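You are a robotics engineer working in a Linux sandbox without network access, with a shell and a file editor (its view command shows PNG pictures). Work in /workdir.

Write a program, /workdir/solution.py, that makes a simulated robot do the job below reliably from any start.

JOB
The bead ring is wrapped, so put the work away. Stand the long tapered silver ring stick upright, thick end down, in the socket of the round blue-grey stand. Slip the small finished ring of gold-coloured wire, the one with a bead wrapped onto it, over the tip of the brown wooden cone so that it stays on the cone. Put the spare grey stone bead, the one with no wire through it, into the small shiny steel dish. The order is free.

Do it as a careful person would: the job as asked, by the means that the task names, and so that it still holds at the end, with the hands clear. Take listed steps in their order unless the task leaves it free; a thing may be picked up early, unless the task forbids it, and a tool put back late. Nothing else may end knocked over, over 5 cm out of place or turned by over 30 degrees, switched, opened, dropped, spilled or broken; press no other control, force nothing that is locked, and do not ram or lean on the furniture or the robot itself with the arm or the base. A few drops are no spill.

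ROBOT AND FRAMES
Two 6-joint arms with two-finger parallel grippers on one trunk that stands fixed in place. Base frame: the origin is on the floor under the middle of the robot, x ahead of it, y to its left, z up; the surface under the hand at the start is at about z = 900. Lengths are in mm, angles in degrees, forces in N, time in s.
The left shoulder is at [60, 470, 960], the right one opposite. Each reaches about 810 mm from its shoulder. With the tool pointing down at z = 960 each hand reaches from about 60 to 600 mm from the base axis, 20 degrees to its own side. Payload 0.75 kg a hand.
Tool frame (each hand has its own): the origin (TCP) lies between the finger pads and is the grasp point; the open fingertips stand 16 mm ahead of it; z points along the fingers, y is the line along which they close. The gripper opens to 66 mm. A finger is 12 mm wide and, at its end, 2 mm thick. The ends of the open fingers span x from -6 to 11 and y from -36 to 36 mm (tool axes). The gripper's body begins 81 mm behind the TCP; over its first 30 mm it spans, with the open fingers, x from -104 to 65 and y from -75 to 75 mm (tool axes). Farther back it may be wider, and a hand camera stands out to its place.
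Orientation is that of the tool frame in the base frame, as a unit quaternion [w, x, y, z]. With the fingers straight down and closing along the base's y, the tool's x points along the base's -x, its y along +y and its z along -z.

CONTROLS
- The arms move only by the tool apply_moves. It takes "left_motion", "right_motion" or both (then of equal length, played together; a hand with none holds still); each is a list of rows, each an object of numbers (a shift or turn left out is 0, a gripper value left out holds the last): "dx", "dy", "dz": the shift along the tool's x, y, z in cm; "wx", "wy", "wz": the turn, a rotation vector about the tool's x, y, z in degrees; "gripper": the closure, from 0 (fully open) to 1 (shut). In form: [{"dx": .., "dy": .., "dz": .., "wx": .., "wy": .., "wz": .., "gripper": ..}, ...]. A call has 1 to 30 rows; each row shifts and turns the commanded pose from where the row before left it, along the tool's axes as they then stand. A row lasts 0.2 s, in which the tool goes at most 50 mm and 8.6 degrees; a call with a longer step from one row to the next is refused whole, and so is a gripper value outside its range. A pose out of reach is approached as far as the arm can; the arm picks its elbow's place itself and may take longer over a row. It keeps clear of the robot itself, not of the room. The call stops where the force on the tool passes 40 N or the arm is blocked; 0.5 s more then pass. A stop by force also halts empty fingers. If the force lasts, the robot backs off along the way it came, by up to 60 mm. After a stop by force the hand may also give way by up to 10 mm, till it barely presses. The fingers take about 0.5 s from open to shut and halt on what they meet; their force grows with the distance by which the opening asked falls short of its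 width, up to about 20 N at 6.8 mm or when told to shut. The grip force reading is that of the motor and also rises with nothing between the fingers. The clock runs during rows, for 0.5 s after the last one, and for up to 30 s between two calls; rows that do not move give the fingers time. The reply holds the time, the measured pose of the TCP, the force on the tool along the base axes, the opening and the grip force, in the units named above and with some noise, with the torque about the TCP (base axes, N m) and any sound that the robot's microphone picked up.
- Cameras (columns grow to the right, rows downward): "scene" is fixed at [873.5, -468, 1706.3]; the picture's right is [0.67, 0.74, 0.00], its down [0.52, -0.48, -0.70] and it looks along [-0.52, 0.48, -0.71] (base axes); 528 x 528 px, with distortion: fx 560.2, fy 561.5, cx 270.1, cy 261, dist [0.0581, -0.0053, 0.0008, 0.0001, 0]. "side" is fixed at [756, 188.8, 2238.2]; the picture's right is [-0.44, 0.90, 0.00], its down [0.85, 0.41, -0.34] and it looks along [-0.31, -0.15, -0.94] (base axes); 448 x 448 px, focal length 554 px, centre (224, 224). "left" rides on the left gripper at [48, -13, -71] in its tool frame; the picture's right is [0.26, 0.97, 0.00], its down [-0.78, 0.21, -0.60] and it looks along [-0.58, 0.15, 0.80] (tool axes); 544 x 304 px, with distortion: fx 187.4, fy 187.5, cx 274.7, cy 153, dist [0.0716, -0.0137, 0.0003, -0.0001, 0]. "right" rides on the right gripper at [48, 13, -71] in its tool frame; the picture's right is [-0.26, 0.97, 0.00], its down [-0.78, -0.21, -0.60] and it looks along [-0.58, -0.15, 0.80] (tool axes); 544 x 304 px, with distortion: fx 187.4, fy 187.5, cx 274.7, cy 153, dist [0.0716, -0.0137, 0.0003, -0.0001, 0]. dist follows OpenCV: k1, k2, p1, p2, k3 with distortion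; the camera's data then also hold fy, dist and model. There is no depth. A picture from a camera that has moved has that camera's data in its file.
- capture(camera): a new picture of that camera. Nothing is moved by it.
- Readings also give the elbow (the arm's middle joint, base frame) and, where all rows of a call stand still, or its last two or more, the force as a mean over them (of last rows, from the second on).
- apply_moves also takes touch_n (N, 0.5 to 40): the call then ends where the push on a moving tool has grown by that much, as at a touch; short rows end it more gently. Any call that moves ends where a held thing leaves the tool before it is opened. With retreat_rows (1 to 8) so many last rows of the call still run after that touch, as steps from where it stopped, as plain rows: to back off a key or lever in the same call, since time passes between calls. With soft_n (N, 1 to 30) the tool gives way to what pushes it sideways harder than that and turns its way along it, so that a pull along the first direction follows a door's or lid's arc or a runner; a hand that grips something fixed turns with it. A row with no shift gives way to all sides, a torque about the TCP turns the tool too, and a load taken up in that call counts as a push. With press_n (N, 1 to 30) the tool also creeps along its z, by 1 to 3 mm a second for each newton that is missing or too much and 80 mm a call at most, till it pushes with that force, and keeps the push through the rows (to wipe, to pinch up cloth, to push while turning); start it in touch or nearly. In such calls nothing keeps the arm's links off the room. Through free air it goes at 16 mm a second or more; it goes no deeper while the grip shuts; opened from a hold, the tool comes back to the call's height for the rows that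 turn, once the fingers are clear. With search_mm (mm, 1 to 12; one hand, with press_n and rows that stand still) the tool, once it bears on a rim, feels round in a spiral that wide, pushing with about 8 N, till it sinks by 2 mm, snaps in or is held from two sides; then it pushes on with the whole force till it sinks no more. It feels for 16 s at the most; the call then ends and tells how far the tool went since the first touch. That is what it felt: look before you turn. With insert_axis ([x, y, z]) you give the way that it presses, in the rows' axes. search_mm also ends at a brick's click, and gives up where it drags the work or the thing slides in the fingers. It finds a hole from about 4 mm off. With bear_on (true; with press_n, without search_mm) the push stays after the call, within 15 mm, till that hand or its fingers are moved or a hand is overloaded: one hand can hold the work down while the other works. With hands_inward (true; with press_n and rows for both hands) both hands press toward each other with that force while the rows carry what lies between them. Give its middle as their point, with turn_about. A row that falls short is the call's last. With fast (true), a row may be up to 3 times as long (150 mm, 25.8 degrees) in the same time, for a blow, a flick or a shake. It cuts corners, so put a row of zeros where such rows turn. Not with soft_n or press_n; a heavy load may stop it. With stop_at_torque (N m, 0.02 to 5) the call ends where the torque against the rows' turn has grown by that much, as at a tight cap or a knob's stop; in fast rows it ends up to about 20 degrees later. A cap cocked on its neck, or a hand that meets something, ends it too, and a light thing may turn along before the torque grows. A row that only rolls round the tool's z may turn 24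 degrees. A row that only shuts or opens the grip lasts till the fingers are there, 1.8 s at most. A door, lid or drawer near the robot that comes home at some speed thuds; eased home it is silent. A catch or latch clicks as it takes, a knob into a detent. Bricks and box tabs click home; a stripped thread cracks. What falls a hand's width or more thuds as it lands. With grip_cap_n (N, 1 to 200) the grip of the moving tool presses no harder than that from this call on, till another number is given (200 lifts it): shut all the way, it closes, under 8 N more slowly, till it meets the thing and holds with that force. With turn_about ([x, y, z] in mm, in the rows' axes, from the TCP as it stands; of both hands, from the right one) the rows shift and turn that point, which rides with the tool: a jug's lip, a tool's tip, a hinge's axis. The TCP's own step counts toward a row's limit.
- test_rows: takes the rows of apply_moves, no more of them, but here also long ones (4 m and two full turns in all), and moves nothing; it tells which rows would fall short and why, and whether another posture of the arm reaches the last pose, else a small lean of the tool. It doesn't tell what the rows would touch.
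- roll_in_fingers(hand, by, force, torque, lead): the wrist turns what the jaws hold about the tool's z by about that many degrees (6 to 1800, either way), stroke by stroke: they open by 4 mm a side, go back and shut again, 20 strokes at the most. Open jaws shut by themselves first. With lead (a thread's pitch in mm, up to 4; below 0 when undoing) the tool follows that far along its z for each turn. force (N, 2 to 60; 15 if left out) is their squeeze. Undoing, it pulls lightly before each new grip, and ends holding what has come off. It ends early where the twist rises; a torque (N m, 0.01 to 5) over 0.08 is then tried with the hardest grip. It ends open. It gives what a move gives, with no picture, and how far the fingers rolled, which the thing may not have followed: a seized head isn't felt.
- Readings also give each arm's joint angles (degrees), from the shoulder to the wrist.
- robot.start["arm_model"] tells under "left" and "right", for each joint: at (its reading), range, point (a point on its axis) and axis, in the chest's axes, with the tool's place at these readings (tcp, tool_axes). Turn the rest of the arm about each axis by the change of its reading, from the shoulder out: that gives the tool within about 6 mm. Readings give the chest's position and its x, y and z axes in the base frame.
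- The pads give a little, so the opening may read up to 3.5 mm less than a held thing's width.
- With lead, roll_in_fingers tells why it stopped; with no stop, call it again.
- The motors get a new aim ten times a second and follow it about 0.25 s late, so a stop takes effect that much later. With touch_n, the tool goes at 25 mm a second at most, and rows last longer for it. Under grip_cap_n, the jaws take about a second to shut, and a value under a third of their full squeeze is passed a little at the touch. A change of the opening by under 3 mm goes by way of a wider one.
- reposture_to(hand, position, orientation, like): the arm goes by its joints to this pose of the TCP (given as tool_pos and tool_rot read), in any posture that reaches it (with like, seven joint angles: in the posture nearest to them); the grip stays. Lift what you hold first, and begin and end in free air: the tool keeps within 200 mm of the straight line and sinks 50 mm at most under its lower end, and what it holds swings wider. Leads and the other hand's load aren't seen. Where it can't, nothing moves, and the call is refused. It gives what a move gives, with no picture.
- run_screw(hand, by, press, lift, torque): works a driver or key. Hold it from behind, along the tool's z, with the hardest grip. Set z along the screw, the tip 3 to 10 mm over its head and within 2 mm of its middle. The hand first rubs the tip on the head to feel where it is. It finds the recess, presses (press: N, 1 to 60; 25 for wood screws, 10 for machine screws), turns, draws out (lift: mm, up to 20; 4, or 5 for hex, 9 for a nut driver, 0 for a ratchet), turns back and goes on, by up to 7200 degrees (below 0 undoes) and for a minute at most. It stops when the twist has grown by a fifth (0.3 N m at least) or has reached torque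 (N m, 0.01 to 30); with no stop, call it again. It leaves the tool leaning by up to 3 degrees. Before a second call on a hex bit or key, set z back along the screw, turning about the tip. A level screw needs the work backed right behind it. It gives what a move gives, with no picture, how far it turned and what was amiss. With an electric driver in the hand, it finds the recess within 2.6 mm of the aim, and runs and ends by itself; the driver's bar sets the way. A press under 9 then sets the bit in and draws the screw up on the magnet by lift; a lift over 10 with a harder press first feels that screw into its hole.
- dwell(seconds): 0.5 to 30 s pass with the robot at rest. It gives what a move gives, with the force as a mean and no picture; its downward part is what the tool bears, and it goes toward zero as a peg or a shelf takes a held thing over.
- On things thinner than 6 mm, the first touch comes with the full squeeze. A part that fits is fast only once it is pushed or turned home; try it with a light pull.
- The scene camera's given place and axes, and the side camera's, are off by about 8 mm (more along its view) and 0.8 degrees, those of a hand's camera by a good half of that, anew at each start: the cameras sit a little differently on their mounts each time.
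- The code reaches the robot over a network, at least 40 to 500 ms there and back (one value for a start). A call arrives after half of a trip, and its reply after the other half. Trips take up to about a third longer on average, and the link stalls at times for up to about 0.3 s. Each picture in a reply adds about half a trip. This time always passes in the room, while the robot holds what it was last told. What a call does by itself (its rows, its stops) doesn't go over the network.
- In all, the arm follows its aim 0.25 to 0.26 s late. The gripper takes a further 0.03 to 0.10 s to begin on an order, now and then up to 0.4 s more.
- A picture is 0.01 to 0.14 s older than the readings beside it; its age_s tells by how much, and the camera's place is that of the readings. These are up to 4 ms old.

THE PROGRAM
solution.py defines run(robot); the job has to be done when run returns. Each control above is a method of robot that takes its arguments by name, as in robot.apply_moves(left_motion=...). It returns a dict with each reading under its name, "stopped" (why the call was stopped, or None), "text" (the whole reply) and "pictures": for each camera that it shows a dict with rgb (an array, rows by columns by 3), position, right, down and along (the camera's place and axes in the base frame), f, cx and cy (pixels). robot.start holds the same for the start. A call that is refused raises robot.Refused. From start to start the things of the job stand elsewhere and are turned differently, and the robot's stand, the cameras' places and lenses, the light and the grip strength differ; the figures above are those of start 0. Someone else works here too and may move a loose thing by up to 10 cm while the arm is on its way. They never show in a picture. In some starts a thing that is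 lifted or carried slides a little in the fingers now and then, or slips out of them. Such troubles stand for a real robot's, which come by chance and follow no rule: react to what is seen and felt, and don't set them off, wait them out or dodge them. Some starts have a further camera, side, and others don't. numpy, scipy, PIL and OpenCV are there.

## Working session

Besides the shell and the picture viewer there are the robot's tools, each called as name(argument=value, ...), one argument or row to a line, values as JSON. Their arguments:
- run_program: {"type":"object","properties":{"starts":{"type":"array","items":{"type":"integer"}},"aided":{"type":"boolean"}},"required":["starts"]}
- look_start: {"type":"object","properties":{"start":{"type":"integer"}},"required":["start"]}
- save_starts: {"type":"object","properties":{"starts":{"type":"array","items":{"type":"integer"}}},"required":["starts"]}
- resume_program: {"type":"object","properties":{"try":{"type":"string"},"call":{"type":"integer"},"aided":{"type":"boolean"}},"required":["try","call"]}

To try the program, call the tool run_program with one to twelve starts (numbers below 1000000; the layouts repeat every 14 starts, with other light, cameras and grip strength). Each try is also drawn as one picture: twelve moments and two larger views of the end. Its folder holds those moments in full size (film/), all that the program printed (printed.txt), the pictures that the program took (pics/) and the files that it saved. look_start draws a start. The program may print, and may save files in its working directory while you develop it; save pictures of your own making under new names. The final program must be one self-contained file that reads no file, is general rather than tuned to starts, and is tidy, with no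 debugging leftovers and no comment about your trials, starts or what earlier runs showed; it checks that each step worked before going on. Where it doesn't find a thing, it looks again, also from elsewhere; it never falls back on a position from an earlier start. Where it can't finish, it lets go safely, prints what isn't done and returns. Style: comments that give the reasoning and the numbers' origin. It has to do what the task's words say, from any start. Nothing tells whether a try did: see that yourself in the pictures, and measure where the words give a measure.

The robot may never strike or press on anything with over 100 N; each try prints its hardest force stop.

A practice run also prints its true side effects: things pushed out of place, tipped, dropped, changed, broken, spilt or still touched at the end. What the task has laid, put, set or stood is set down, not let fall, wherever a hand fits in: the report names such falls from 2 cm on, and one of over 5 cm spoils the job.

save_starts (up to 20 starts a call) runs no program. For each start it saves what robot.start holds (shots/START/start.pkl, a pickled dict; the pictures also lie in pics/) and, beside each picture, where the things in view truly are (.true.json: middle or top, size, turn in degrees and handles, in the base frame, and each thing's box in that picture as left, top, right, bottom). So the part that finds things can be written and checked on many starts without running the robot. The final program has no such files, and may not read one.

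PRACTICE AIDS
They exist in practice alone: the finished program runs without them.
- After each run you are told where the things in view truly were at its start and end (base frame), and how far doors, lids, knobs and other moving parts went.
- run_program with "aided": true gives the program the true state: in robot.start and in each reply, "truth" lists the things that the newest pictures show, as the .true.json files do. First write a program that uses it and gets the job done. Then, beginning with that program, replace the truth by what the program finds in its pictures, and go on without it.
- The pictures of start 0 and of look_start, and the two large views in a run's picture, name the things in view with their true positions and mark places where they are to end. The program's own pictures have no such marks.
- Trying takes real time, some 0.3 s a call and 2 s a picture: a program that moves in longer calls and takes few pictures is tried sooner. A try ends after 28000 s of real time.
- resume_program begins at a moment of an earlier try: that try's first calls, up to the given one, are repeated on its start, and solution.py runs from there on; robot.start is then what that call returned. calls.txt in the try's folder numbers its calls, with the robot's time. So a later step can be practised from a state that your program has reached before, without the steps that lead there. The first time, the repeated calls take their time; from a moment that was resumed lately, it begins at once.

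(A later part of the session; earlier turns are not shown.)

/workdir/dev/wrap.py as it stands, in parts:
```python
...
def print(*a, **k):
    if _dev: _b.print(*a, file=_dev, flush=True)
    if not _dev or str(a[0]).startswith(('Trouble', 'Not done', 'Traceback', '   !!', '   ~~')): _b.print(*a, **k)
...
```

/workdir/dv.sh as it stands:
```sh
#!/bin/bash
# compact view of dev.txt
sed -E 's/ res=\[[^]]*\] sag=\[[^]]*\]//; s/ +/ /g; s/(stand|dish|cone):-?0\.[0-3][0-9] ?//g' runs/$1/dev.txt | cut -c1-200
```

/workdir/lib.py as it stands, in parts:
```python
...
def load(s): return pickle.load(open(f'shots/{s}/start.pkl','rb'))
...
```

```bash
cd /workdir; cat src/b_picture.py src/c_shapes.py src/d_find.py src/e_belief.py; cat dev/wrap.py
```

```text
class Picture:
    """A picture with its lens. Its pose is the given one until something better is known."""

    def __init__(self, data):
        axes = np.array([data['right'], data['down'], data['along']]).T
        self.pose = pose(data['position'], Rotation.from_matrix(axes).as_rotvec(degrees=True))
        self.f = np.array([data['f'], data.get('fy', data['f'])])
        self.centre = np.array([data['cx'], data['cy']]) - 0.5  # pixel 0 spans 0 to 1
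        self.dist = np.array(data.get('dist', np.zeros(5)), float)
        rgb = np.asarray(data['rgb'], np.float32) + 4  # keeps ratios calm in black parts
        self.size = np.array(rgb.shape[1::-1])
        # All colours are taken relative to the wood, which cancels exposure and colour cast.
        # The wood is the median of the yellower half of what lies on the bench, as far as that
        # isn't overexposed. Where it is, its red and green are restored from its blue.
        grid = np.mgrid[:self.size[0]:4, :self.size[1]:4].reshape(2, -1).T
        seen = rgb[grid[:, 1], grid[:, 0]][on_bench(self.on_plane(grid, TABLE))]
        seen = seen if len(seen) > 50 else rgb.reshape(-1, 3)
        yellowness, sound = seen[:, 1] - seen[:, 2], seen[:, 0] < 255
        count = max(40, np.sum(sound & (yellowness >= np.median(yellowness))))
        relative = rgb / np.median(seen[np.argsort(-yellowness * sound)[:count]], axis=0)
        clipped = (rgb >= 255) & (rgb[..., 2:] < 195)
        self.rgb = cv2.GaussianBlur(np.maximum(relative, relative[..., 2:] * clipped), (0, 0), 0.6)

    def bend(self, x, y):
        k1, k2, p1, p2, k3 = self.dist
        r2 = np.minimum(x * x + y * y, 3.5)  # the polynomial folds back beyond the corners
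        k = r2 * (k1 + r2 * (k2 + r2 * k3))
        return x * k + 2 * p1 * x * y + p2 * (r2 + 2 * x * x), y * k + p1 * (r2 + 2 * y * y) + 2 * p2 * x * y

    def pixels(self, Y):
        """Pixels of points given in the camera's own axes."""
        depth = np.maximum(Y[..., 2], 1e-3)
        x, y = Y[..., 0] / depth, Y[..., 1] / depth
        dx, dy = self.bend(x, y)
        return np.stack([x + dx, y + dy], -1) * self.f + self.centre

    def project(self, X):
        return self.pixels(carry(inv(self.pose), np.atleast_2d(X)))

    def on_plane(self, uv, z):
        """Where the pixels' rays meet the level plane at height z; far off if they don't."""
        x0, y0 = x, y = np.moveaxis((np.asarray(uv, float) - self.centre) / self.f, -1, 0)
        for _ in range(6):
            dx, dy = self.bend(x, y)
            x, y = x0 - dx, y0 - dy
        ray = np.stack([x, y, np.ones_like(x)], -1) @ self.pose[:3, :3].T
        return self.pose[:3, 3] + ray * ((z - self.pose[2, 3]) / np.minimum(ray[..., 2:], -1e-3))

    def shows(self, uv, margin=2):
        return ((uv >= margin) & (uv <= self.size - 1 - margin)).all(-1)

    def sample(self, uv):
        at = np.clip(uv, -9, 9999).astype(np.float32).reshape(-1, uv.shape[-2], 2)
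        out = cv2.remap(self.rgb, at, None, cv2.INTER_LINEAR, borderMode=cv2.BORDER_REPLICATE)
        return out.reshape(uv.shape[:-1] + (3,))


def on_bench(X):
    """The part of the bench that the arms reach (810 mm from shoulders at x = 60)."""
    return (X[..., 0] > 190) & (X[..., 0] < 830) & (np.abs(X[..., 1]) < 640)


def tones(rgb):
    """Lightness, blueness and redness of colours relative to the wood (1, 0, 0 for wood)."""
    r, g, b = np.moveaxis(rgb, -1, 0)
    return (r + g) / 2, (b - g) / (b + g), (r - g) / (r + g)



# ---------------------------------------------------------------- what the things look like
# A shape, seen from a given eye point, is a list of curves (points, tangents, cue, half width
# in mm). Tangents run so that tangent x line of sight points out of the thing. A cue rates the
# colours inside, on and outside the curve; 1 is a clear match. Sizes are in mm, measured from
# close pictures; profiles list radius and height.

BALANCE = 110.0  # from the stick's thick end to its centre of mass, by its volume: its origin
STAND = np.array([(45, 0), (45, 10.1), (22, 15), (20.8, 17), (20.8, 58.6), (18.5, 60)])
RIM, FLOOR = 60, 12    # the heights of the mouth and the floor of its socket
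CONE = np.array([(27, 0), (27, 6.1), (13.5, 8), (3.5, 76.2), (1.5, 77.6)])
STICK = np.array([(11.3, 0), (12.5, 1.2), (12.5, 69), (11.8, 73), (5.6, 290)]) - (0, BALANCE)
GROOVE = 71 - BALANCE  # the dark groove, 3 mm wide, behind the stick's handle
LOOP, STONE = 9.9, 13.5  # the radius of the ring's loop, and from its middle to the stone's


def light(c):
    return (c[..., 0] + c[..., 1]) / 2


def yellow(c):
    """0.5 for the wood and 0 for any grey, so that highlights don't show."""
    return c[..., 0] - c[..., 2] / 2


def is_wood(c):
    lightness, blue, red = tones(c)
    return (lightness > 0.42) & (blue < 0.15) & (red < 0.08)


def dark_edge(inner, on, outer):
    """In green, even the brown cone is darker than the wood."""
    return (outer[..., 1] - inner[..., 1]) / 0.2


def shade_edge(inner, on, outer):
    """A fifth darker than its surroundings, whatever they are."""
    return (1 - light(inner) / light(outer)) / 0.2


def grey_edge(inner, on, outer):
    """Bare wood counts against it; a black finger that hides it counts as nothing."""
    return (0.9 * yellow(outer) - yellow(inner)) / 0.08


def any_edge(inner, on, outer):
    return norm(outer - inner, axis=-1) / 0.15


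def wire_line(inner, on, outer):
    """The gold wire may be lighter or darker than the wood."""
    return norm(on - (inner + outer) / 2, axis=-1) / 0.1


def dark_line(inner, on, outer):
    return (np.minimum(light(inner), light(outer)) - light(on)) / 0.1


def bright_line(inner, on, outer):
    return (light(on) - np.maximum(light(inner), light(outer))) / 0.1


def facing(X, tangent, outward, eye):
    side = np.sign((np.cross(tangent, X - eye) * outward).sum(-1, keepdims=True))
    return X, tangent * np.where(side == 0, 1, side)


def circle(radius, z, count, eye):
    a = np.linspace(0, 2 * np.pi, count, endpoint=False)
    out = np.c_[np.cos(a), np.sin(a), 0 * a]
    return facing(out * radius + [0, 0, z], np.cross([0, 0, 1], out), out, eye)


def flank(profile, i, angle, step, eye):
    """The straight line at that angle on the i-th section of a turned solid."""
    out = np.array([np.cos(angle), np.sin(angle), 0])
    a, b = (out * r + [0, 0, z] for r, z in profile[i:i + 2])
    count = max(1, int((b - a)[2] / step))
    share = (np.arange(count)[:, None] + 0.5) / count
    return facing(a + share * (b - a), np.tile(unit(b - a), (count, 1)), out, eye)


def joined(curves):
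    return [np.concatenate(part) for part in zip(*curves)]


def silhouette(profile, eye, step=3.5):
    """The outline of a solid turned about z, with points about step mm apart."""
    curves = [circle(r, z, max(12, int(6.3 * r / step)), eye) for r, z in profile]
    slopes = np.diff(profile[:, 0]) / np.diff(profile[:, 1])
    at_eye = profile[:-1, 0] + slopes * (eye[2] - profile[:-1, 1])  # each section's radius there
    for i, c in enumerate(at_eye / max(norm(eye[:2]), 1e-6)):
        if abs(c) < 1:
            curves += [flank(profile, i, np.arctan2(eye[1], eye[0]) + s * np.arccos(c), step, eye)
                       for s in (1, -1)]
    X, tangent = joined(curves)
    # A point is on the outline if the ray that passes just outside it misses every section.
    d = X + 0.02 * step * unit(np.cross(tangent, X - eye)) - eye
    hit = np.zeros(len(X), bool)
    for i, (slope, r) in enumerate(zip(slopes, at_eye)):
        a = d[:, 0] ** 2 + d[:, 1] ** 2 - (slope * d[:, 2]) ** 2
        b = d[:, :2] @ eye[:2] - r * slope * d[:, 2]
        near, far = np.sort((profile[i:i + 2, 1:] - eye[2]) / (d[:, 2] + 1e-9), axis=0)
        for t in (near, far, np.clip(-b / (a + 1e-12), near, far)):
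            hit |= (t > 0) & (a * t * t + 2 * b * t + eye[:2] @ eye[:2] < r * r)
    return X[~hit], tangent[~hit]


def stone(radii, eye):
    """The outline of a bead, which is a superellipsoid of power 2.7. It is small enough to take
    the rays as parallel: each point is the farthest one in a direction square to them."""
    sight, dual = unit(-eye), 2.7 / 1.7
    side = unit(np.cross(sight, (0.3, 0.5, 0.8)))
    a = np.linspace(0, 2 * np.pi, 40, endpoint=False)[:, None]
    out = np.cos(a) * side + np.sin(a) * np.cross(sight, side)
    share = np.abs(out * radii) / norm(out * radii, dual, axis=1, keepdims=True)
    return np.sign(out) * radii * share ** (dual - 1), np.cross(sight, out)


def stand_shape(eye):
    return [(*silhouette(STAND, eye), dark_edge, 0)]


def socket_shape(eye):
    return [(*circle(13.5, RIM, 32, eye), shade_edge, 0)]


def cone_shape(eye):
    return [(*silhouette(CONE, eye), dark_edge, 0)]


def dish_shape(eye):
    """The outer wall mirrors the wood and the inside the room, so only the rim stands out."""
    return [(*circle(42, 29, 72, eye), grey_edge, 0)]


def bead_shape(eye, cue=grey_edge):
    return [(*stone((7.5, 5.5, 3), eye), cue, 0)]


def shifted(shape, x):
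    return lambda eye: [(X + (x, 0, 0), *rest) for X, *rest in shape(eye - (x, 0, 0))]


def ring_shape(eye):
    """The origin is in the middle of the loop; the stone stands on edge, towards x."""
    X, tangent = circle(LOOP, 0, 40, eye)
    free = X[:, 0] < 7
    eye = eye - (STONE, 0, 0)
    B, along = stone((3, 7.5, 5.5), eye)
    outer = np.cross(along, unit(B - eye))[:, 0] > -0.3
    return [(X[free], tangent[free], wire_line, 0.7), (B[outer] + (STONE, 0, 0), along[outer], grey_edge, 0)]


def near_arc(radius, z, eye):
    """The third of a circle round a solid that faces the eye."""
    X, tangent = circle(radius, z, 36, eye)
    front = unit(X[:, :2]) @ unit(eye[:2]) > 0.5
    return facing(X[front], tangent[front], np.array([0, 0, -1]), eye)


def along_x(curves):
    """Turns a solid's z axis into the x axis, along which the stick runs."""
    return [(np.roll(X, 1, 1), np.roll(tangent, 1, 1), *rest) for X, tangent, *rest in curves]


def lying_stick_shape(eye):
    """The stick's sides mirror the wood, so what shows is the grey band between the two lines
    where it mirrors the horizon, half way from the eye's direction. The band's square end and
    the groove tell the thick end."""
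    eye = np.roll(eye, -1)
    angle, across = np.arctan2(eye[1], eye[0]), np.cross(unit(eye * [1, 1, 0]), [0, 0, 1])
    band = joined(facing(*flank(STICK, i, (angle + horizon) / 2, step, eye), across * side, eye)
                  for i, step in ((1, 5), (3, 9)) for horizon, side in ((0, 1), (np.pi, -1)))
    end = [part[np.abs(near_arc(1, 0, eye)[0] @ across) < 0.6] for part in near_arc(12.5, -BALANCE, eye)]
    return along_x([(*band, grey_edge, 1.5), (*end, grey_edge, 1.5), (*near_arc(11.5, GROOVE, eye), dark_line, 1.5)])


def raised_stick_shape(eye):
    eye = np.roll(eye, -1)
    return along_x([(*silhouette(STICK, eye), any_edge, 0), (*near_arc(11.5, GROOVE, eye), dark_line, 1.5)])


def fingers_shape(gap):
    """The three edges of each fingertip that a hand's own camera sees, in the tool frame."""
    edges = np.array([((-10, 2.3, -8.4), (-2.1, 0.25, 14.6)), ((-0.4, 0.15, 16.4), (6.6, 0.2, 16.5)),
                      ((8.9, 1.8, 14.7), (12.4, 7.0, 0.7))]) + (0, gap / 2, 0)
    return [(*joined((np.linspace(a, b, 10) * (1, s, 1), np.tile(unit(b - a) * (s, 1, s), (10, 1)))
                     for s in (1, -1) for a, b in edges), dark_edge, 0)]

# ---------------------------------------------------------------- finding things in a picture

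def traced(pic, T, X, tangent):
    """Pixels, outward normals and pixels per mm of a curve whose thing has the pose(s) T in the camera."""
    Y = carry(T, X)
    uv = pic.pixels(Y)
    way = pic.pixels(carry(T, X + 0.1 * tangent)) - uv
    return uv, unit(way[..., ::-1] * [1, -1] + 1e-12), pic.f[0] / np.maximum(Y[..., 2:], 20)


def rate(pic, cue, uv, normal, step):
    """How well the colours step pixels to either side match the cue; 0 where that can't be told."""
    seen = pic.shows(uv)
    if cue in (dark_edge, wire_line):  # common inside things too, so they need bare wood around them
        seen &= is_wood(pic.sample(uv + (step + 1.5) * normal))
    return cue(*(pic.sample(uv + k * step * normal) for k in (-1, 0, 1))) * seen


def search(pic, shape, base, start, spread):
    """The pose within about spread of start (both as for frame(), and relative to base, a pose
    in the camera) that matches the picture best, and its score, from 0 to 1."""
    best, rng = np.array(start, float), np.random.default_rng(0)
    for share, count, step in ((1, 2500, 2.0), (0.35, 500, 1.5), (0.12, 400, 1.2), (0.04, 200, 1.0)):
        tries = best + rng.uniform(-1, 1, (count, 6)) * spread * share
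        tries[0] = best
        score, weight, T = np.zeros(count), 0, base @ frame(tries)
        for X, tangent, cue, width in shape(inv(T[0])[:3, 3]):
            shown = np.flatnonzero(pic.shows(pic.pixels(carry(T[0], X))))
            weight += np.sqrt(max(len(shown), len(X) / 2))  # up to half may lie outside the picture
            if len(shown):
                some = shown[::1 + len(shown) // 50]
                uv, normal, scale = traced(pic, T, X[some], tangent[some])
                match = rate(pic, cue, uv, normal, step + width * scale)
                score += np.tanh(match).mean(-1) * np.sqrt(len(shown))
        best = tries[score.argmax()]
    return best, score.max() / weight


def finds(pic, shape, T, spread):
    """The offset from the pose T, in the base frame, at which the shape fits best, and its score."""
    return search(pic, shape, inv(pic.pose) @ T, np.zeros(6), np.array(spread))


def matches(pic, shape, T, reach):
    """The shape's points whose cue is met within reach pixels, the pixels there, and the normals."""
    offsets, found = np.arange(-reach, reach + 0.01, 0.125), []
    for X, tangent, cue, width in shape(inv(T)[:3, 3]):
        if len(X):
            uv, normal, scale = traced(pic, T, X, tangent)
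            match = rate(pic, cue, uv[:, None] + normal[:, None] * offsets[:, None], normal[:, None],
                         1 + width * scale[:, None])
            best = (match * np.exp(-(offsets / reach) ** 2 / 8)).argmax(1)  # of two alike, the nearer
            if cue is any_edge:  # a streak of light inside may be the stronger edge: take the outermost
                peaks = (match > 0.5) & (match == maximum_filter1d(match, 9))
                best = (peaks * np.arange(len(offsets)))[:, :-1].argmax(1)
            met = (match[np.arange(len(uv)), best] > 0.4) & (best > 0) & (best < len(offsets) - 1)
            found.append((X[met], (uv + normal * offsets[best, None])[met], normal[met]))
    return joined(found)


SMALL = ('bead', 'ring')
CELL = 2.0  # mm per cell of the bench's map
MAP = np.moveaxis(np.mgrid[190:830:CELL, -640:640:CELL], 0, -1)


def patch(inner, outer):
    """A mean over a disc or annulus of the map (radii in mm)."""
    n = int(outer / CELL)
    r = CELL * np.hypot(*np.mgrid[-n:n + 1, -n:n + 1])
    k = ((r >= inner) & (r <= outer)).astype(np.float32)
    return k / k.sum()


def spots(pic, name):
    """Likely places (x, y, yaw) of a thing. The picture is laid on a level map at the thing's
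    height, where the thing has its true size, and is filtered for a patch of that size."""
    z = TABLE + {'stand': 10, 'cone': 6, 'dish': 29, 'stick': 14}.get(name, 4)
    uv = pic.project(np.concatenate([MAP, np.full(MAP.shape[:2] + (1,), z)], -1))
    shown = pic.shows(uv).astype(np.float32)
    colours = pic.sample(uv)
    lightness, blue, red = tones(colours)
    grey = np.clip(blue / 0.2, 0, 1) * shown
    yaw = np.zeros_like(grey)
    if name in SMALL:  # a dark speck with nothing as dark around it, and mostly bare wood
        soft = cv2.GaussianBlur(lightness, (0, 0), 1)
        score = (1 - soft / cv2.erode(soft, (patch(15, 17) > 0).astype(np.uint8))) / 0.3
        score *= cv2.filter2D(is_wood(colours) * shown, -1, patch(15, 20)) > 0.7
    elif name == 'stick':
        score = np.zeros_like(grey)
        offset = np.moveaxis(np.mgrid[-75:76, -75:76], 0, -1) * CELL
        for angle in range(0, 180, 4):
            along, side = np.abs(np.moveaxis(offset @ pose(turn=(0, 0, angle))[:2, :2], -1, 0))
            band, beside = (along < 145) & (side < 7), (along < 145) & (np.abs(side - 24) < 7)
            response = cv2.filter2D(grey, -1, np.float32(band / band.sum() - 1.5 * beside / beside.sum()))
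            yaw[response > score] = angle
            score = np.maximum(score, response)
        score /= 0.5
    else:
        radius = 27 if name == 'cone' else 43
        like = np.clip(red / 0.1, 0, 1) * shown if name == 'cone' else grey
        score = cv2.filter2D(like, -1, patch(0, radius)) - cv2.filter2D(like, -1, patch(radius + 3, radius + 15))
        score /= 0.7
    peaks = (score > 0.35) & (score == cv2.dilate(score, np.ones((21, 21))))
    found = np.c_[MAP[peaks], yaw[peaks]][np.argsort(-score[peaks])][:6]
    if name == 'stick':  # either end may be the thick one
        found = np.array([(*(place[:2] - (145 - BALANCE) * heading(place[2] + turn)[:2]), place[2] + turn)
                          for place in found[:2] for turn in (0, 180)])
    return found


# ---------------------------------------------------------------- what is known, and how well

class Belief:
    """A Kalman filter over named blocks of six numbers: the things' poses, the cameras' mounts
    and the errors of the joints' readings. Every picture of a known thing calibrates the arm."""

    def __init__(self):
        self.slots, self.known, self.used = {}, set(), set()
        self.x, self.P = np.zeros(0), np.zeros((0, 0))

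    def __contains__(self, name):
        return name in self.known

    def __getitem__(self, name):
        self.used.add(name)
        return self.x[self.slots[name]].copy()

    def blur(self, name, sigma, keep=1.0):
        i = self.slots[name]
        self.x[i] *= keep
        self.P[i] *= keep
        self.P[:, i] *= keep
        self.P[i, i] += np.square(sigma)

    def reset(self, name, sigma, value=0):
        self.known.add(name)
        if name not in self.slots:
            self.slots[name] = len(self.x) + np.arange(6)
            self.x, self.P = np.pad(self.x, (0, 6)), np.pad(self.P, (0, 6))
        self.blur(name, sigma, keep=0)
        self.x[self.slots[name]] = value

    def slope(self, f):
        """The value of f, which reads this belief, and its derivatives by all the numbers."""
        self.used = set()
        y = f()
        H = np.zeros((len(y), len(self.x)))
        for i in np.concatenate([self.slots[name] for name in self.used]):
            self.x[i] += 0.001
            H[:, i] = (f() - y) / 0.001
            self.x[i] -= 0.001
        return y, H

    def spread(self, seen):
        """Three standard deviations of the pose that seen() gives, in its own axes."""
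        back = inv(seen())
        H = self.slope(lambda: numbers(back @ seen()))[1]
        return 3 * np.sqrt(np.abs(np.diag(H @ self.P @ H.T)))

    def fit(self, pic, shape, seen, T):
        """Makes seen(), the believed pose of a shape in the camera, agree with the picture,
        where it was found at T. Changes nothing and is False if that is beyond belief."""
        prior, P, found = self.x.copy(), self.P, len(matches(pic, shape, T, 1.5)[0])
        for reach in (3, 2.5, 2, 1.5):
            X, uv, normal = matches(pic, shape, T, reach)
            if len(X) < 8:
                break
            miss, H = self.slope(lambda: ((pic.pixels(carry(seen(), X)) - uv) * normal).sum(-1))
            miss += H @ (prior - self.x)
            # Neighbouring points err alike, so an outline counts as 12 points of 0.35 px, and
            # blur and shadow may swell all of it by some 0.6 px.
            weight = full = np.full(len(X), 12 / max(len(X), 12) / 0.35 ** 2)
            for _ in range(4):
                swell = weight / (weight.sum() + 0.6 ** -2)
                A = H.T * weight - np.outer(H.T @ weight, swell)
                gain = inv(np.eye(len(P)) + A @ H @ P)
                pull = -gain @ A @ miss
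                left = miss + H @ P @ pull
                weight = full / (1 + ((left - swell @ left) / 0.7) ** 2)  # stray edges count less
            self.x = prior + P @ pull
            T = seen()
        # The squared Mahalanobis distance of at most six freedoms passes 28 once in 10000 times.
        # If the belief has dragged the outline off what was found, it has lost many of its points.
        if len(X) < max(8, 0.75 * found) or pull @ P @ pull > 28:
            self.x = prior
            return False
        self.P = (P @ gain + gain.T @ P) / 2
        return True


# ================= development wrapper
import pickle, time as _time, traceback, os
np.set_printoptions(suppress=True, linewidth=220, precision=2)
LOG = []
import builtins as _b, sys as _sys
_dev = open('dev.txt', 'w') if not _sys.argv[0].startswith(('rp', 't')) else None
def print(*a, **k):
    if _dev: _b.print(*a, file=_dev, flush=True)
    if not _dev or str(a[0]).startswith(('Trouble', 'Not done', 'Traceback', '   !!', '   ~~')): _b.print(*a, **k)
class Spy:
    def __init__(s, robot):
        s._r = robot; s.start = robot.start; s.Refused = robot.Refused; LOG.append(('start', {}, robot.start)); s.t = 0
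    def __getattr__(s, n):
        def f(**kw):
            r = getattr(s._r, n)(**kw); LOG.append((n, kw, r)); s.t = r.get('time', s.t)
            if r.get('stopped'): print('   !! stopped', r['stopped'])
            for k in r:
                if 'sound' in k or 'hear' in k: print('   ~~', k, r[k])
            return r
        return f
_say = []
_search = search
def search(pic, shape, base, start, spread):
    v, sc = _search(pic, shape, base, start, spread)
    inner = [c.cell_contents for c in (getattr(shape, '__closure__', None) or ()) if callable(c.cell_contents)]
    n = getattr((inner + [shape])[0], '__name__', '?').replace('_shape', '').replace('shape', 'fing')
    if sc > 0.4 or not (np.any(start) or np.max(spread) == 14): _say.append(f"{n}{'*' if np.any(start) or np.max(spread) == 14 else ''}:{sc:.2f}")
    return v, sc
_fit = Belief.fit
def fit(self, pic, shape, seen, T):
    T0 = seen(); x0 = self.x.copy(); P = self.P.copy()
    ok = _fit(self, pic, shape, seen, T)
    d = self.x - x0
    m = d @ np.linalg.pinv(P, 1e-10, hermitian=True) @ d if ok else -1
    X, uv, nn = matches(pic, shape, seen(), 1.5)
    rms = np.sqrt(np.mean(((pic.pixels(carry(seen(), X)) - uv) * nn).sum(-1) ** 2)) if len(X) else -1
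    _say.append(f"[{'m%.0f' % m if ok else 'NO'} d{norm((seen() - T0)[:3, 3]):.1f} n{len(X)} r{rms:.2f}]")
    return ok
Belief.fit = fit
_look = Bench.look
def overlay(bench, arm, data, file, sc=2):
    pic = Picture(data); pic.pose = arm.camera()
    im = cv2.resize(np.ascontiguousarray(data['rgb'][..., ::-1]), None, fx=sc, fy=sc, interpolation=cv2.INTER_CUBIC)
    todo = [(raised_stick_shape if n == 'stick' and abs(bench.place(n)[2, 3] - 911.3) > 2 else SHAPES[n], bench.place(n)) for n in SHAPES if n in bench.belief]
    todo.append((lambda e: fingers_shape(arm.gap), arm.tool()))
    for shape, T in todo:
        T = inv(pic.pose) @ T
        for X, t, cue, w in shape(inv(T)[:3, 3]):
            if len(X) == 0: continue
            for u in pic.pixels(carry(T, X)):
                if abs(u).max() < 2000:
                    a = ((u + .5) * sc - .5).round().astype(int)
                    im[max(a[1], 0):max(a[1] + 1, 0), max(a[0], 0):max(a[0] + 2, 0)] = (255, 0, 255)
    cv2.imwrite(file, im, [cv2.IMWRITE_JPEG_QUALITY, 92])
def look(self, arm, *names, **kw):
    _say.clear(); t0 = _time.process_time()
    r = _look(self, arm, *names, **kw)
    n = len(LOG) - 1; LOG[-1][1]['names'] = names
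    print(f"  LOOK {n} {arm.side[0]} {names} {'ok' if r else 'MISS'} {_time.process_time() - t0:.1f}s", *_say)
    if r and 'stick' in self.holder and 'stand' in names: print('   OFFSET', carry(self.place('stick'), SPINE)[0] - self.where('stand') - (0, 0, RIM), 'axis', self.place('stick')[:3, 0] * 57.3, 'held', self.belief['stick'], 'stand', self.where('stand'))
    overlay(self, arm, LOG[-1][2]['pictures'][arm.side], f'o{n:03d}.jpg')
    return r
Bench.look = look
_follow = Arm.follow
def follow(self, path, **kw):
    import sys
    who = sys._getframe(1).f_code.co_name + '<' + sys._getframe(2).f_code.co_name
    q0 = self.q
    try: _follow(self, path, **kw)
    finally:
        r = LOG[-1][2]; goal = self.forward(path[-1] + self.error())
        if VERBOSE: print(f"{len(LOG) - 1:3d} {self.side[0]} t={self.bench.robot.t:.0f} {who:22s} to={goal[:3, 3].round(0)} err={(self.tool() - goal)[:3, 3].round(1)} res={(self.q - path[-1]).round(1)} sag={self.sag.round(1)} f={np.array(r.get(self.side + '_mean force', r.get(self.side + '_force', 0))).round(0)} gap={self.gap}")
Arm.follow = follow
_grip = Arm.grip
def grip(self, *a, **kw):
    _grip(self, *a, **kw); print(f"{len(LOG) - 1:3d} {self.side[0]} GRIP {a} gap={self.gap} gf={LOG[-1][2][self.side + '_grip_force']} tip={carry(self.tool(), [TIP])[0].round(1)}")
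Arm.grip = grip
_hold = Bench.hold
def hold(self, name, arm):
    LOG[-1][1].setdefault('events', []).append(('hold', name, arm.side)); _hold(self, name, arm)
Bench.hold = hold
_release = Bench.release
def release(self, name):
    LOG[-1][1].setdefault('events', []).append(('release', name, '')); _release(self, name)
Bench.release = release
_lay = Bench.lay
def lay(self, name, v):
    import sys
    if sys._getframe(1).f_code.co_name != 'spot': LOG[-1][1].setdefault('events', []).append(('relay', name, ''))
    _lay(self, name, v)
Bench.lay = lay
_finds = finds
def finds(pic, shape, T, spread):
    v, sc = _finds(pic, shape, T, spread); print('   FINDS', v, round(sc, 2)); return v, sc
_init = Bench.__init__
BENCH = []
def init(self, robot):
    _init(self, robot); BENCH.append(self)
Bench.__init__ = init
VERBOSE = True
_run = run
def run(robot):
    try: _run(Spy(robot))
    except Exception: print(traceback.format_exc())
    finally:
        if BENCH:
            b = BENCH[-1].belief
            for n, i in b.slots.items(): print(n, b[n], np.sqrt(np.abs(np.diag(b.P)[i])))
        print('CPU', _time.process_time())
        pickle.dump(LOG, open('log.pkl', 'wb'))
```

```bash
cd /workdir; cat > q1.py <<'E'
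import pickle,sys,numpy as np
np.set_printoptions(suppress=True,precision=2,linewidth=200)
L=pickle.load(open(f'runs/{sys.argv[1]}/log.pkl','rb'))
for i in map(int,sys.argv[2:]):
    n,kw,r=L[i]
    print(i,n,{k:(len(v) if isinstance(v,list) else v) for k,v in kw.items()})
    print(r['text'][:900])
E
timeout 100 python3 q1.py 016_start42 110 111 112; python3 - <<'E'
import pickle,numpy as np
np.set_printoptions(suppress=True,precision=2,linewidth=200)
L=pickle.load(open('/workdir/runs/016_start42/log.pkl','rb'))
for r in L[111][1]['left_motion']: print({k:round(v,2) for k,v in r.items()})
print(L[0][2]['arm_model']['left']['range'])
E
```

```text
110 apply_moves {'left_motion': 12}
time: 315.6
left_tool_pos: [298.7, 234.8, 1025.0]
left_tool_rot: [0.686, 0.246, 0.614, -0.304]
left_force: [-1.0, 0.5, 5.5]
left_wrist_torque: [0.15, 0.18, 0.01]
left_finger_gap: 65.7
left_grip_force: 0.2
left_joint angles: [42.7, -11.6, 0.0, 164.0, -3.3, -69.6, 3.5]
left_elbow: [58.3, 469.4, 1266.5]
right_tool_pos: [315.3, 80.9, 1049.2]
right_tool_rot: [0.275, -0.487, 0.804, 0.202]
right_force: [1.1, 1.6, -0.5]
right_wrist_torque: [0.02, -0.02, 0.04]
right_finger_gap: 65.9
right_grip_force: 0.0
right_joint angles: [64.5, 24.6, 0.0, 66.4, 2.7, 49.2, 0.9]
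right_elbow: [137.1, -308.8, 1210.6]
left joints allow a turn about the tool's z of: [170.0, -170.0]
chest position: [0.2, 0.1, 959.9]
chest axes: [[1.0, 0.0, 0.0], [0.0, 1.0, 0.0], [0.0, 0.0, 1.0]]
111 apply_moves {'left_motion': 30}
time: 318.9
left_tool_pos: [411.2, 284.7, 1015.8]
left_tool_rot: [0.491, 0.205, 0.838, -0.123]
left_force: [0.3, 1.2, -10.3]
left_wrist_torque: [-0.12, -0.28, -0.05]
left_finger_gap: 65.7
left_grip_force: 0.1
left_joint angles: [27.7, -18.1, 0.0, 138.2, -9.0, -0.8, 9.3]
left_elbow: [26.6, 488.7, 1262.8]
left hand out of reach, approached as far as the arm can: row 11 (row 11: the arm can't take that pose from this posture; short by 9.0 mm and 3.0 degrees)
right_tool_pos: [315.3, 80.8, 1049.4]
right_tool_rot: [0.275, -0.487, 0.804, 0.202]
right_force: [1.1, 1.6, 0.0]
right_wrist_torque: [0.01, -0.06, 0.0]
right_finger_gap: 65.9
right_grip_force: 0.1
right_joint angles: [64.5, 24.6, 0.0, 66.4, 2.7, 49.2, 0.9]
right_elbow: [137.1, -308.8, 1210.6]
left joints allow a turn about the tool's z of: [290.0, -240.0]
chest position: [0.2, 0.1, 959.9]
chest axes: [[1.0, 0.0, 0.0], [0.0, 1.0, 0.0], [
112 apply_moves {'left_motion': 9}
time: 321.3
left_tool_pos: [371.9, 300.6, 1052.3]
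left_tool_rot: [0.499, 0.206, 0.832, -0.132]
left_force: [3.8, -0.9, 1.3]
left_wrist_torque: [-0.03, 0.16, 0.04]
left_finger_gap: 65.7
left_grip_force: 0.0
left_joint angles: [28.3, -31.1, 0.0, 140.9, 2.7, 8.1, -2.0]
left_elbow: [-30.4, 518.4, 1250.3]
right_tool_pos: [315.2, 80.8, 1049.5]
right_tool_rot: [0.275, -0.487, 0.804, 0.202]
right_force: [1.4, 2.0, 0.1]
right_wrist_torque: [-0.03, -0.05, 0.03]
right_finger_gap: 65.9
right_grip_force: 0.0
right_joint angles: [64.5, 24.6, 0.0, 66.4, 2.7, 49.2, 0.9]
right_elbow: [137.1, -308.8, 1210.6]
left joints allow a turn about the tool's z of: [180.0, -180.0]
chest position: [0.2, 0.1, 959.9]
chest axes: [[1.0, 0.0, 0.0], [0.0, 1.0, 0.0], [0.0, 0.0, 1.0]]
{'dx': -0.85, 'dy': 0.27, 'dz': 0.11, 'wx': -0.24, 'wy': -1.49, 'wz': 0.37, 'gripper': 0.0}
{'dx': 0.32, 'dy': 0.66, 'dz': 0.75, 'wx': -1.13, 'wy': 2.24, 'wz': 0.21}
{'dx': 0.3, 'dy': 0.81, 'dz': 0.85, 'wx': -1.37, 'wy': 2.7, 'wz': 0.19}
{'dx': 0.24, 'dy': 0.95, 'dz': 0.9, 'wx': -1.59, 'wy': 3.11, 'wz': 0.14}
{'dx': 0.14, 'dy': 1.08, 'dz': 0.89, 'wx': -1.78, 'wy': 3.49, 'wz': 0.05}
{'dx': 0.02, 'dy': 1.2, 'dz': 0.82, 'wx': -1.93, 'wy': 3.83, 'wz': -0.07}
{'dx': -0.11, 'dy': 1.31, 'dz': 0.68, 'wx': -2.06, 'wy': 4.12, 'wz': -0.22}
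{'dx': -0.24, 'dy': 1.4, 'dz': 0.46, 'wx': -2.14, 'wy': 4.38, 'wz': -0.4}
{'dx': -0.18, 'dy': 1.47, 'dz': 0.37, 'wx': -2.17, 'wy': 4.59, 'wz': -0.59}
{'dx': -0.24, 'dy': 1.52, 'dz': 0.11, 'wx': -2.16, 'wy': 4.76, 'wz': -0.79}
{'dx': -0.26, 'dy': 1.55, 'dz': -0.2, 'wx': -2.12, 'wy': 4.9, 'wz': -0.99}
{'dx': -0.24, 'dy': 1.56, 'dz': -0.52, 'wx': -2.03, 'wy': 4.98, 'wz': -1.18}
{'dx': -0.15, 'dy': 1.54, 'dz': -0.84, 'wx': -1.9, 'wy': 5.03, 'wz': -1.36}
{'dx': -0.02, 'dy': 1.5, 'dz': -1.14, 'wx': -1.75, 'wy': 5.04, 'wz': -1.5}
{'dx': 0.16, 'dy': 1.44, 'dz': -1.41, 'wx': -1.57, 'wy': 5.0, 'wz': -1.62}
{'dx': 0.38, 'dy': 1.36, 'dz': -1.62, 'wx': -1.37, 'wy': 4.92, 'wz': -1.71}
{'dx': 0.61, 'dy': 1.27, 'dz': -1.77, 'wx': -1.16, 'wy': 4.79, 'wz': -1.76}
{'dx': 0.84, 'dy': 1.16, 'dz': -1.85, 'wx': -0.96, 'wy': 4.63, 'wz': -1.76}
{'dx': 0.9, 'dy': 1.06, 'dz': -0.62, 'wx': -0.75, 'wy': 5.95, 'wz': -1.73}
{'dx': 1.0, 'dy': 0.96, 'dz': -1.5, 'wx': -0.53, 'wy': 4.17, 'wz': -1.68}
{'dx': 1.1, 'dy': 0.85, 'dz': -1.43, 'wx': -0.37, 'wy': 3.87, 'wz': -1.58}
{'dx': 1.14, 'dy': 0.73, 'dz': -1.32, 'wx': -0.23, 'wy': 3.53, 'wz': -1.46}
{'dx': 1.14, 'dy': 0.62, 'dz': -1.17, 'wx': -0.12, 'wy': 3.15, 'wz': -1.3}
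{'dx': 1.07, 'dy': 0.51, 'dz': -1.0, 'wx': -0.04, 'wy': 2.73, 'wz': -1.13}
{'dx': 0.71, 'dy': 0.31, 'dz': -0.61, 'wx': 0.0, 'wy': 1.7, 'wz': -0.7}
{'dx': 0.25, 'dy': 0.1, 'dz': -0.2, 'wx': 0.01, 'wy': 0.57, 'wz': -0.23}
{'dx': 0.0, 'dy': 0.0, 'dz': 0.0, 'wx': -0.0, 'wy': 0.0, 'wz': -0.0}
{'dx': 0.0, 'dy': 0.0, 'dz': 0.0, 'wx': -0.0, 'wy': 0.0, 'wz': -0.0}
{'dx': 0.21, 'dy': 0.02, 'dz': -0.14, 'wx': -0.15, 'wy': -0.75, 'wz': -0.35}
{'dx': -0.0, 'dy': -0.0, 'dz': 0.0, 'wx': 0.0, 'wy': -0.0, 'wz': -0.0}
[[-175.0, 175.0], [-104.0, 70.0], [0.0, 0.0], [2.0, 178.0], [-175.0, 175.0], [-105.0, 126.0], [-175.0, 175.0]]
```

```bash
cd /workdir; cat runs/016_start40/printed.txt | head -20; ./dv.sh 016_start40 | sed -n 12,100p
```

```text
Trouble: the dish is nowhere to be seen
   !! stopped stopped in row 6 (right hand): the held thing left the tool; the commanded pose is now the measured one
   ~~ heard thud
Trouble: the right arm stopped: stopped in row 6 (right hand): the held thing left the tool; the commanded pose is now the measured one
 LOOK 8 r ('stand',) ok 3.2s fing:0.98 [m3 d6.8 n60 r0.36] stand:0.69 [m7 d15.1 n87 r0.29] cone:0.96 [m1 d4.5 n88 r0.24] dish:0.83 stand:0.73
 9 r t=51 travel<view to=[ 500. -164. 1030.] err=[-1.3 2.8 -1.2] f=[-4. -2. -1.] gap=66.1
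 LOOK 10 r ('stick',) ok 4.1s lying_stick*:0.80 lying_stick*:0.80 lying_stick*:0.80 lying_stick*:0.49 lying_stick*:0.49 [m0 d2.3 n73 r0.64]
 11 r t=62 travel<view to=[ 438. -363. 1029.] err=[ 0.6 0.3 -2.5] f=[11. 2. 4.] gap=66.1
 LOOK 12 r ('dish',) ok 1.4s dish:0.88 [m0 d0.5 n72 r0.26]
 13 r t=66 travel<view to=[ 459. -375. 1030.] err=[-1.3 0. 0.2] f=[4. 1. 2.] gap=66.1
 LOOK 14 r ('bead',) MISS 0.8s dish:0.87 [m0 d0.2 n72 r0.23]
 15 r t=70 travel<view to=[ 361. -313. 1030.] err=[ 1.2 -0.7 1.4] f=[ 3. 1. -1.] gap=66.1
 LOOK 16 r ('bead',) ok 2.3s dish:0.60 bead*:0.93 [m0 d0.2 n40 r0.24]
 17 r t=77 travel<approach to=[ 379. -313. 951.] err=[-0.8 1.2 1.3] f=[6. 2. 3.] gap=32.1
 LOOK 18 r ('bead',) ok 1.8s dish:0.54 bead:0.88 [m0 d1.6 n40 r0.22]
 19 r t=81 line<grasp to=[ 378. -314. 930.] err=[0.5 0.3 0.7] f=[5. 2. 2.] gap=32.1
 20 r t=84 line<grasp to=[ 378. -314. 912.] err=[0.5 0.5 5.1] f=[ 7. 2. 14.] gap=32.4
 21 r t=85 grasp<take_bead to=[ 378. -314. 917.] err=[ 0.2 -0.1 0.4] f=[6. 2. 4.] gap=32.1
 LOOK 22 r ('bead',) ok 1.9s dish:0.52 bead:0.77 [m0 d0.5 n40 r0.25]
 23 r GRIP (0, 6) gap=10.5 gf=12.9 tip=[ 376.2 -312.1 900.9]
 24 r t=92 line<lift to=[ 378. -314. 942.] err=[-1.8 -0.6 -3.4] f=[ 1. 1. -3.] gap=10.5
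 25 r t=97 travel<approach to=[ 466. -372. 970.] err=[-0.4 0.4 0. ] f=[-5. -1. -4.] gap=10.5
 LOOK 26 r ('dish',) MISS 1.3s 
 27 r t=102 travel<view to=[ 448. -376. 1030.] err=[-0.3 -1.2 -3.8] f=[ 3. 0. -1.] gap=10.5
 LOOK 28 r ('dish',) MISS 1.7s 
 31 r t=110 travel<view to=[ 361. -380. 1030.] err=[ 1.6 -1. 2.9] f=[3. 1. 1.] gap=10.5
 LOOK 32 r ('dish',) MISS 1.2s dish:0.53 
 33 r t=114 travel<view to=[ 436. -306. 1030.] err=[-0.1 -0.7 1.2] f=[5. 2. 3.] gap=10.5
 LOOK 34 r ('dish',) MISS 0.8s 
 35 r t=118 travel<view to=[ 535. -402. 1030.] err=[-1.5 1.9 -1.4] f=[-13. -0. -6.] gap=10.5
 LOOK 36 r ('dish',) MISS 0.9s 
 37 r t=122 travel<view to=[ 536. -305. 1030.] err=[ 1. -1.5 0.1] f=[-7. -4. -3.] gap=10.5
 LOOK 38 r ('dish',) MISS 0.9s 
 39 r t=127 travel<view to=[ 435. -499. 1030.] err=[ 1. 0.8 -2.9] f=[ 5. -0. 2.] gap=10.5
 LOOK 40 r ('dish',) MISS 0.9s 
 41 r t=132 travel<view to=[ 337. -308. 1030.] err=[ 1.7 -1.7 2.5] f=[4. 1. 0.] gap=10.5
 LOOK 42 r ('dish',) ok 2.7s stand:0.83 [m1 d3.8 n71 r0.29] dish:0.90 dish:0.66 stand:0.88 [m0 d0.5 n72 r0.19]
 43 r t=139 travel<view to=[ 535. -498. 1030.] err=[-0.9 2.7 -2.8] f=[-2. 0. 0.] gap=10.5
 LOOK 44 r ('dish',) MISS 0.7s 
 45 r t=144 travel<view to=[ 335. -498. 1030.] err=[-0.3 -2. 0.5] f=[ 4. -2. -0.] gap=10.5
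 LOOK 46 r ('dish',) ok 1.1s dish:0.81 [m0 d0.8 n69 r0.22]
 47 r t=149 travel<view to=[ 438. -208. 1030.] err=[ 0.5 -0.4 2.2] f=[-9. -6. -6.] gap=10.5
 LOOK 48 r ('dish',) MISS 1.4s stand:0.86 [m0 d0.9 n54 r0.27] dish:0.70 stand:0.89
 49 r t=154 travel<view to=[ 527. -213. 1031.] err=[-1. 3.5 -1.1] f=[1. 2. 2.] gap=10.5
 LOOK 50 r ('dish',) MISS 0.8s 
 51 r t=159 travel<view to=[ 339. -210. 1030.] err=[ 0.9 0.7 -1.1] f=[ 2. 1. -1.] gap=10.5
 LOOK 52 r ('dish',) MISS 2.3s stand:0.53 dish:0.89 dish:0.87 dish:0.87 stand:0.56 stand:0.56 stand:0.55
 53 r t=165 travel<view to=[ 236. -405. 1030.] err=[-1.9 -1. 1.7] f=[2. 2. 3.] gap=10.5
 LOOK 54 r ('dish',) MISS 0.8s 
 55 r t=169 travel<view to=[ 239. -310. 1030.] err=[ 0.1 -0.4 -0.6] f=[-0. -3. -5.] gap=10.5
 LOOK 56 r ('dish',) MISS 2.4s dish:0.49 
 57 r t=175 travel<view to=[ 235. -498. 1030.] err=[-0.7 -0.3 0.7] f=[1. 2. 1.] gap=10.2
 LOOK 58 r ('dish',) MISS 1.2s 
 59 r t=182 travel<view to=[ 439. -110. 1030.] err=[-1.2 2.7 -3.5] f=[1. 1. 2.] gap=10.6
 LOOK 60 r ('dish',) MISS 2.1s stand:0.88 [m1 d1.9 n63 r0.45] cone:0.96 [m0 d1.1 n64 r0.21] dish:0.60 stand:0.81
 61 r t=189 travel<view to=[ 241. -213. 1030.] err=[-0.1 0.5 -2. ] f=[ 3. 2. -2.] gap=10.6
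 LOOK 62 r ('dish',) MISS 1.6s stand:0.50 dish:0.90 stand:0.61
 63 r t=194 travel<view to=[ 510. -131. 1031.] err=[-1.4 1.9 -0.5] f=[-8. -5. -4.] gap=10.6
 LOOK 64 r ('dish',) MISS 0.2s
 65 r t=198 travel<view to=[ 341. -112. 1030.] err=[ 0.3 -0.3 -4.6] f=[ 9. 11. 4.] gap=10.6
 LOOK 66 r ('dish',) MISS 1.9s stand:0.43 
 67 r t=203 travel<view to=[ 243. -113. 1030.] err=[ 0.4 0.4 -0.6] f=[2. 7. 0.] gap=10.6
 LOOK 68 r ('dish',) MISS 1.5s stand:0.41 
 69 r t=208 travel<view to=[ 418. -39. 1031.] err=[-1.7 0.6 2.8] f=[-6. -6. -5.] gap=10.6
 LOOK 70 r ('dish',) MISS 1.1s 
 71 r t=212 travel<view to=[ 494. -54. 1031.] err=[ 0.1 -0.6 0.2] f=[-7. -7. -6.] gap=10.6
 LOOK 72 r ('dish',) MISS 0.9s cone:0.94 [m0 d0.6 n76 r0.26] 
 73 r t=217 travel<view to=[ 336. -22. 1030.] err=[ 0.8 0.3 -5.6] f=[ -7. -11. -11.] gap=10.6
 LOOK 74 r ('dish',) MISS 1.9s stand:0.61 dish:0.70 stand:0.59
 75 r t=222 travel<view to=[ 244. -14. 1030.] err=[ 0.9 0. -3. ] f=[ 0. 0. -4.] gap=10.6
 LOOK 76 r ('dish',) MISS 1.4s stand:0.57 cone:0.83 [m0 d2.0 n75 r0.28] dish:0.52 
 77 r t=226 travel<view to=[ 407. 36. 1031.] err=[-1.5 1.1 7. ] f=[ 8. 12. 7.] gap=10.6
 LOOK 78 r ('dish',) MISS 0.6s cone:0.70 [m0 d1.1 n62 r0.30]
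 79 r t=230 travel<view to=[ 478. 16. 1031.] err=[ 0.8 0.5 -8.5] f=[ 9. 11. -0.] gap=10.6
 LOOK 80 r ('dish',) MISS 0.7s cone:0.93 [m0 d0.5 n88 r0.28] 
 81 r t=234 travel<view to=[ 321. 43. 1031.] err=[-0.4 -1.4 -0.8] f=[ 7. 14. 4.] gap=10.6
 LOOK 82 r ('dish',) MISS 1.4s cone:0.60 dish:0.60 stand:0.82
 83 r t=238 travel<view to=[ 234. 52. 1031.] err=[ 0.2 0.3 -0.7] f=[ 6. 16. 5.] gap=10.6
 LOOK 84 r ('dish',) MISS 1.6s stand:0.87 [m1 d2.2 n76 r0.24] dish:0.70 stand:0.89
 85 r t=243 travel<view to=[ 385. 88. 1031.] err=[-2. -0.2 9.5] f=[-3. -5. -3.] gap=10.6
 LOOK 86 r ('dish',) MISS 0.9s cone:0.94 [m0 d1.7 n86 r0.25] dish:0.40
 87 r t=247 travel<view to=[ 461. 78. 1030.] err=[-1. 0.2 4.6] f=[-6. -7. -4.] gap=10.6
 LOOK 88 r ('dish',) MISS 0.2s
 89 r t=251 travel<view to=[ 307. 99. 1031.] err=[ 1. -1. -7.6] f=[-4. -7. -7.] gap=10.6
 LOOK 90 r ('dish',) MISS 1.1s 
 91 r t=255 travel<view to=[ 225. 110. 1031.] err=[ 1. 0.1 -3.2] f=[-1. -5. -6.] gap=10.6
 LOOK 92 r ('dish',) MISS 1.1s cone:0.65 [m1 d2.1 n62 r0.29] 
 93 r t=259 travel<view to=[ 370. 141. 1029.] err=[-0.6 -0.7 9.4] f=[-1. -2. 2.] gap=10.6
 LOOK 94 r ('dish',) MISS 0.7s cone:0.92 [m0 d1.2 n78 r0.27]
 95 r t=263 travel<view to=[ 297. 158. 1030.] err=[ 1. -1.5 2.5] f=[ 0. -0. 1.] gap=10.6
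 LOOK 96 r ('dish',) MISS 1.0s cone:0.89 [m1 d1.6 n86 r0.42] 
 97 r t=266 travel<view to=[ 220. 175. 1030.] err=[-0.2 0.5 1.5] f=[2. 5. 3.] gap=10.5
 LOOK 98 r ('dish',) MISS 1.4s cone:0.93 [m1 d1.5 n88 r0.26] 
```

```bash
cd /workdir; cat mont.py co.py | head -50; timeout 100 python3 mont.py 3 0.5 runs/016_start40/o026.jpg runs/016_start40/o028.jpg runs/016_start40/o032.jpg runs/016_start40/o042.jpg runs/016_start40/o046.jpg runs/016_start40/o052.jpg
```

```text
import sys,cv2,numpy as np,glob
def mont(files,out,cols=3,scale=1,label=True):
    ims=[]
    for f in files:
        im=cv2.imread(f) if isinstance(f,str) else f
        if scale!=1: im=cv2.resize(im,None,fx=scale,fy=scale,interpolation=cv2.INTER_CUBIC if scale>1 else cv2.INTER_AREA)
        if label and isinstance(f,str): cv2.putText(im,f.split('/')[-1][:-4],(3,14),0,0.5,(0,0,255),1)
        ims.append(im)
    h=max(i.shape[0] for i in ims); w=max(i.shape[1] for i in ims)
    ims=[cv2.copyMakeBorder(i,0,h-i.shape[0],0,w-i.shape[1],0) for i in ims]
    while len(ims)%cols: ims.append(np.zeros_like(ims[0]))
    cv2.imwrite(out,np.vstack([np.hstack(ims[k:k+cols]) for k in range(0,len(ims),cols)]))
if __name__=='__main__':
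    mont(sys.argv[3:],'pics/m.png',int(sys.argv[1]),float(sys.argv[2]))
import sys,cv2,numpy as np
from mont import mont
# co.py run scale x0 y0 x1 y1 calls...   crops of the overlays (picture pixels)
sc=float(sys.argv[2])/2; x0,y0,x1,y1=[2*int(a) for a in sys.argv[3:7]]
ims=[]
for i in map(int,sys.argv[7:]):
    im=cv2.resize(cv2.imread(f'/workdir/runs/{sys.argv[1]}/o{i:03d}.jpg')[y0:y1,x0:x1],None,fx=sc,fy=sc,interpolation=cv2.INTER_CUBIC); cv2.putText(im,str(i),(3,14),0,0.5,(0,0,255),1); ims.append(im)
mont(ims,'pics/m.png',max(1,int(1600//ims[0].shape[1])))
```

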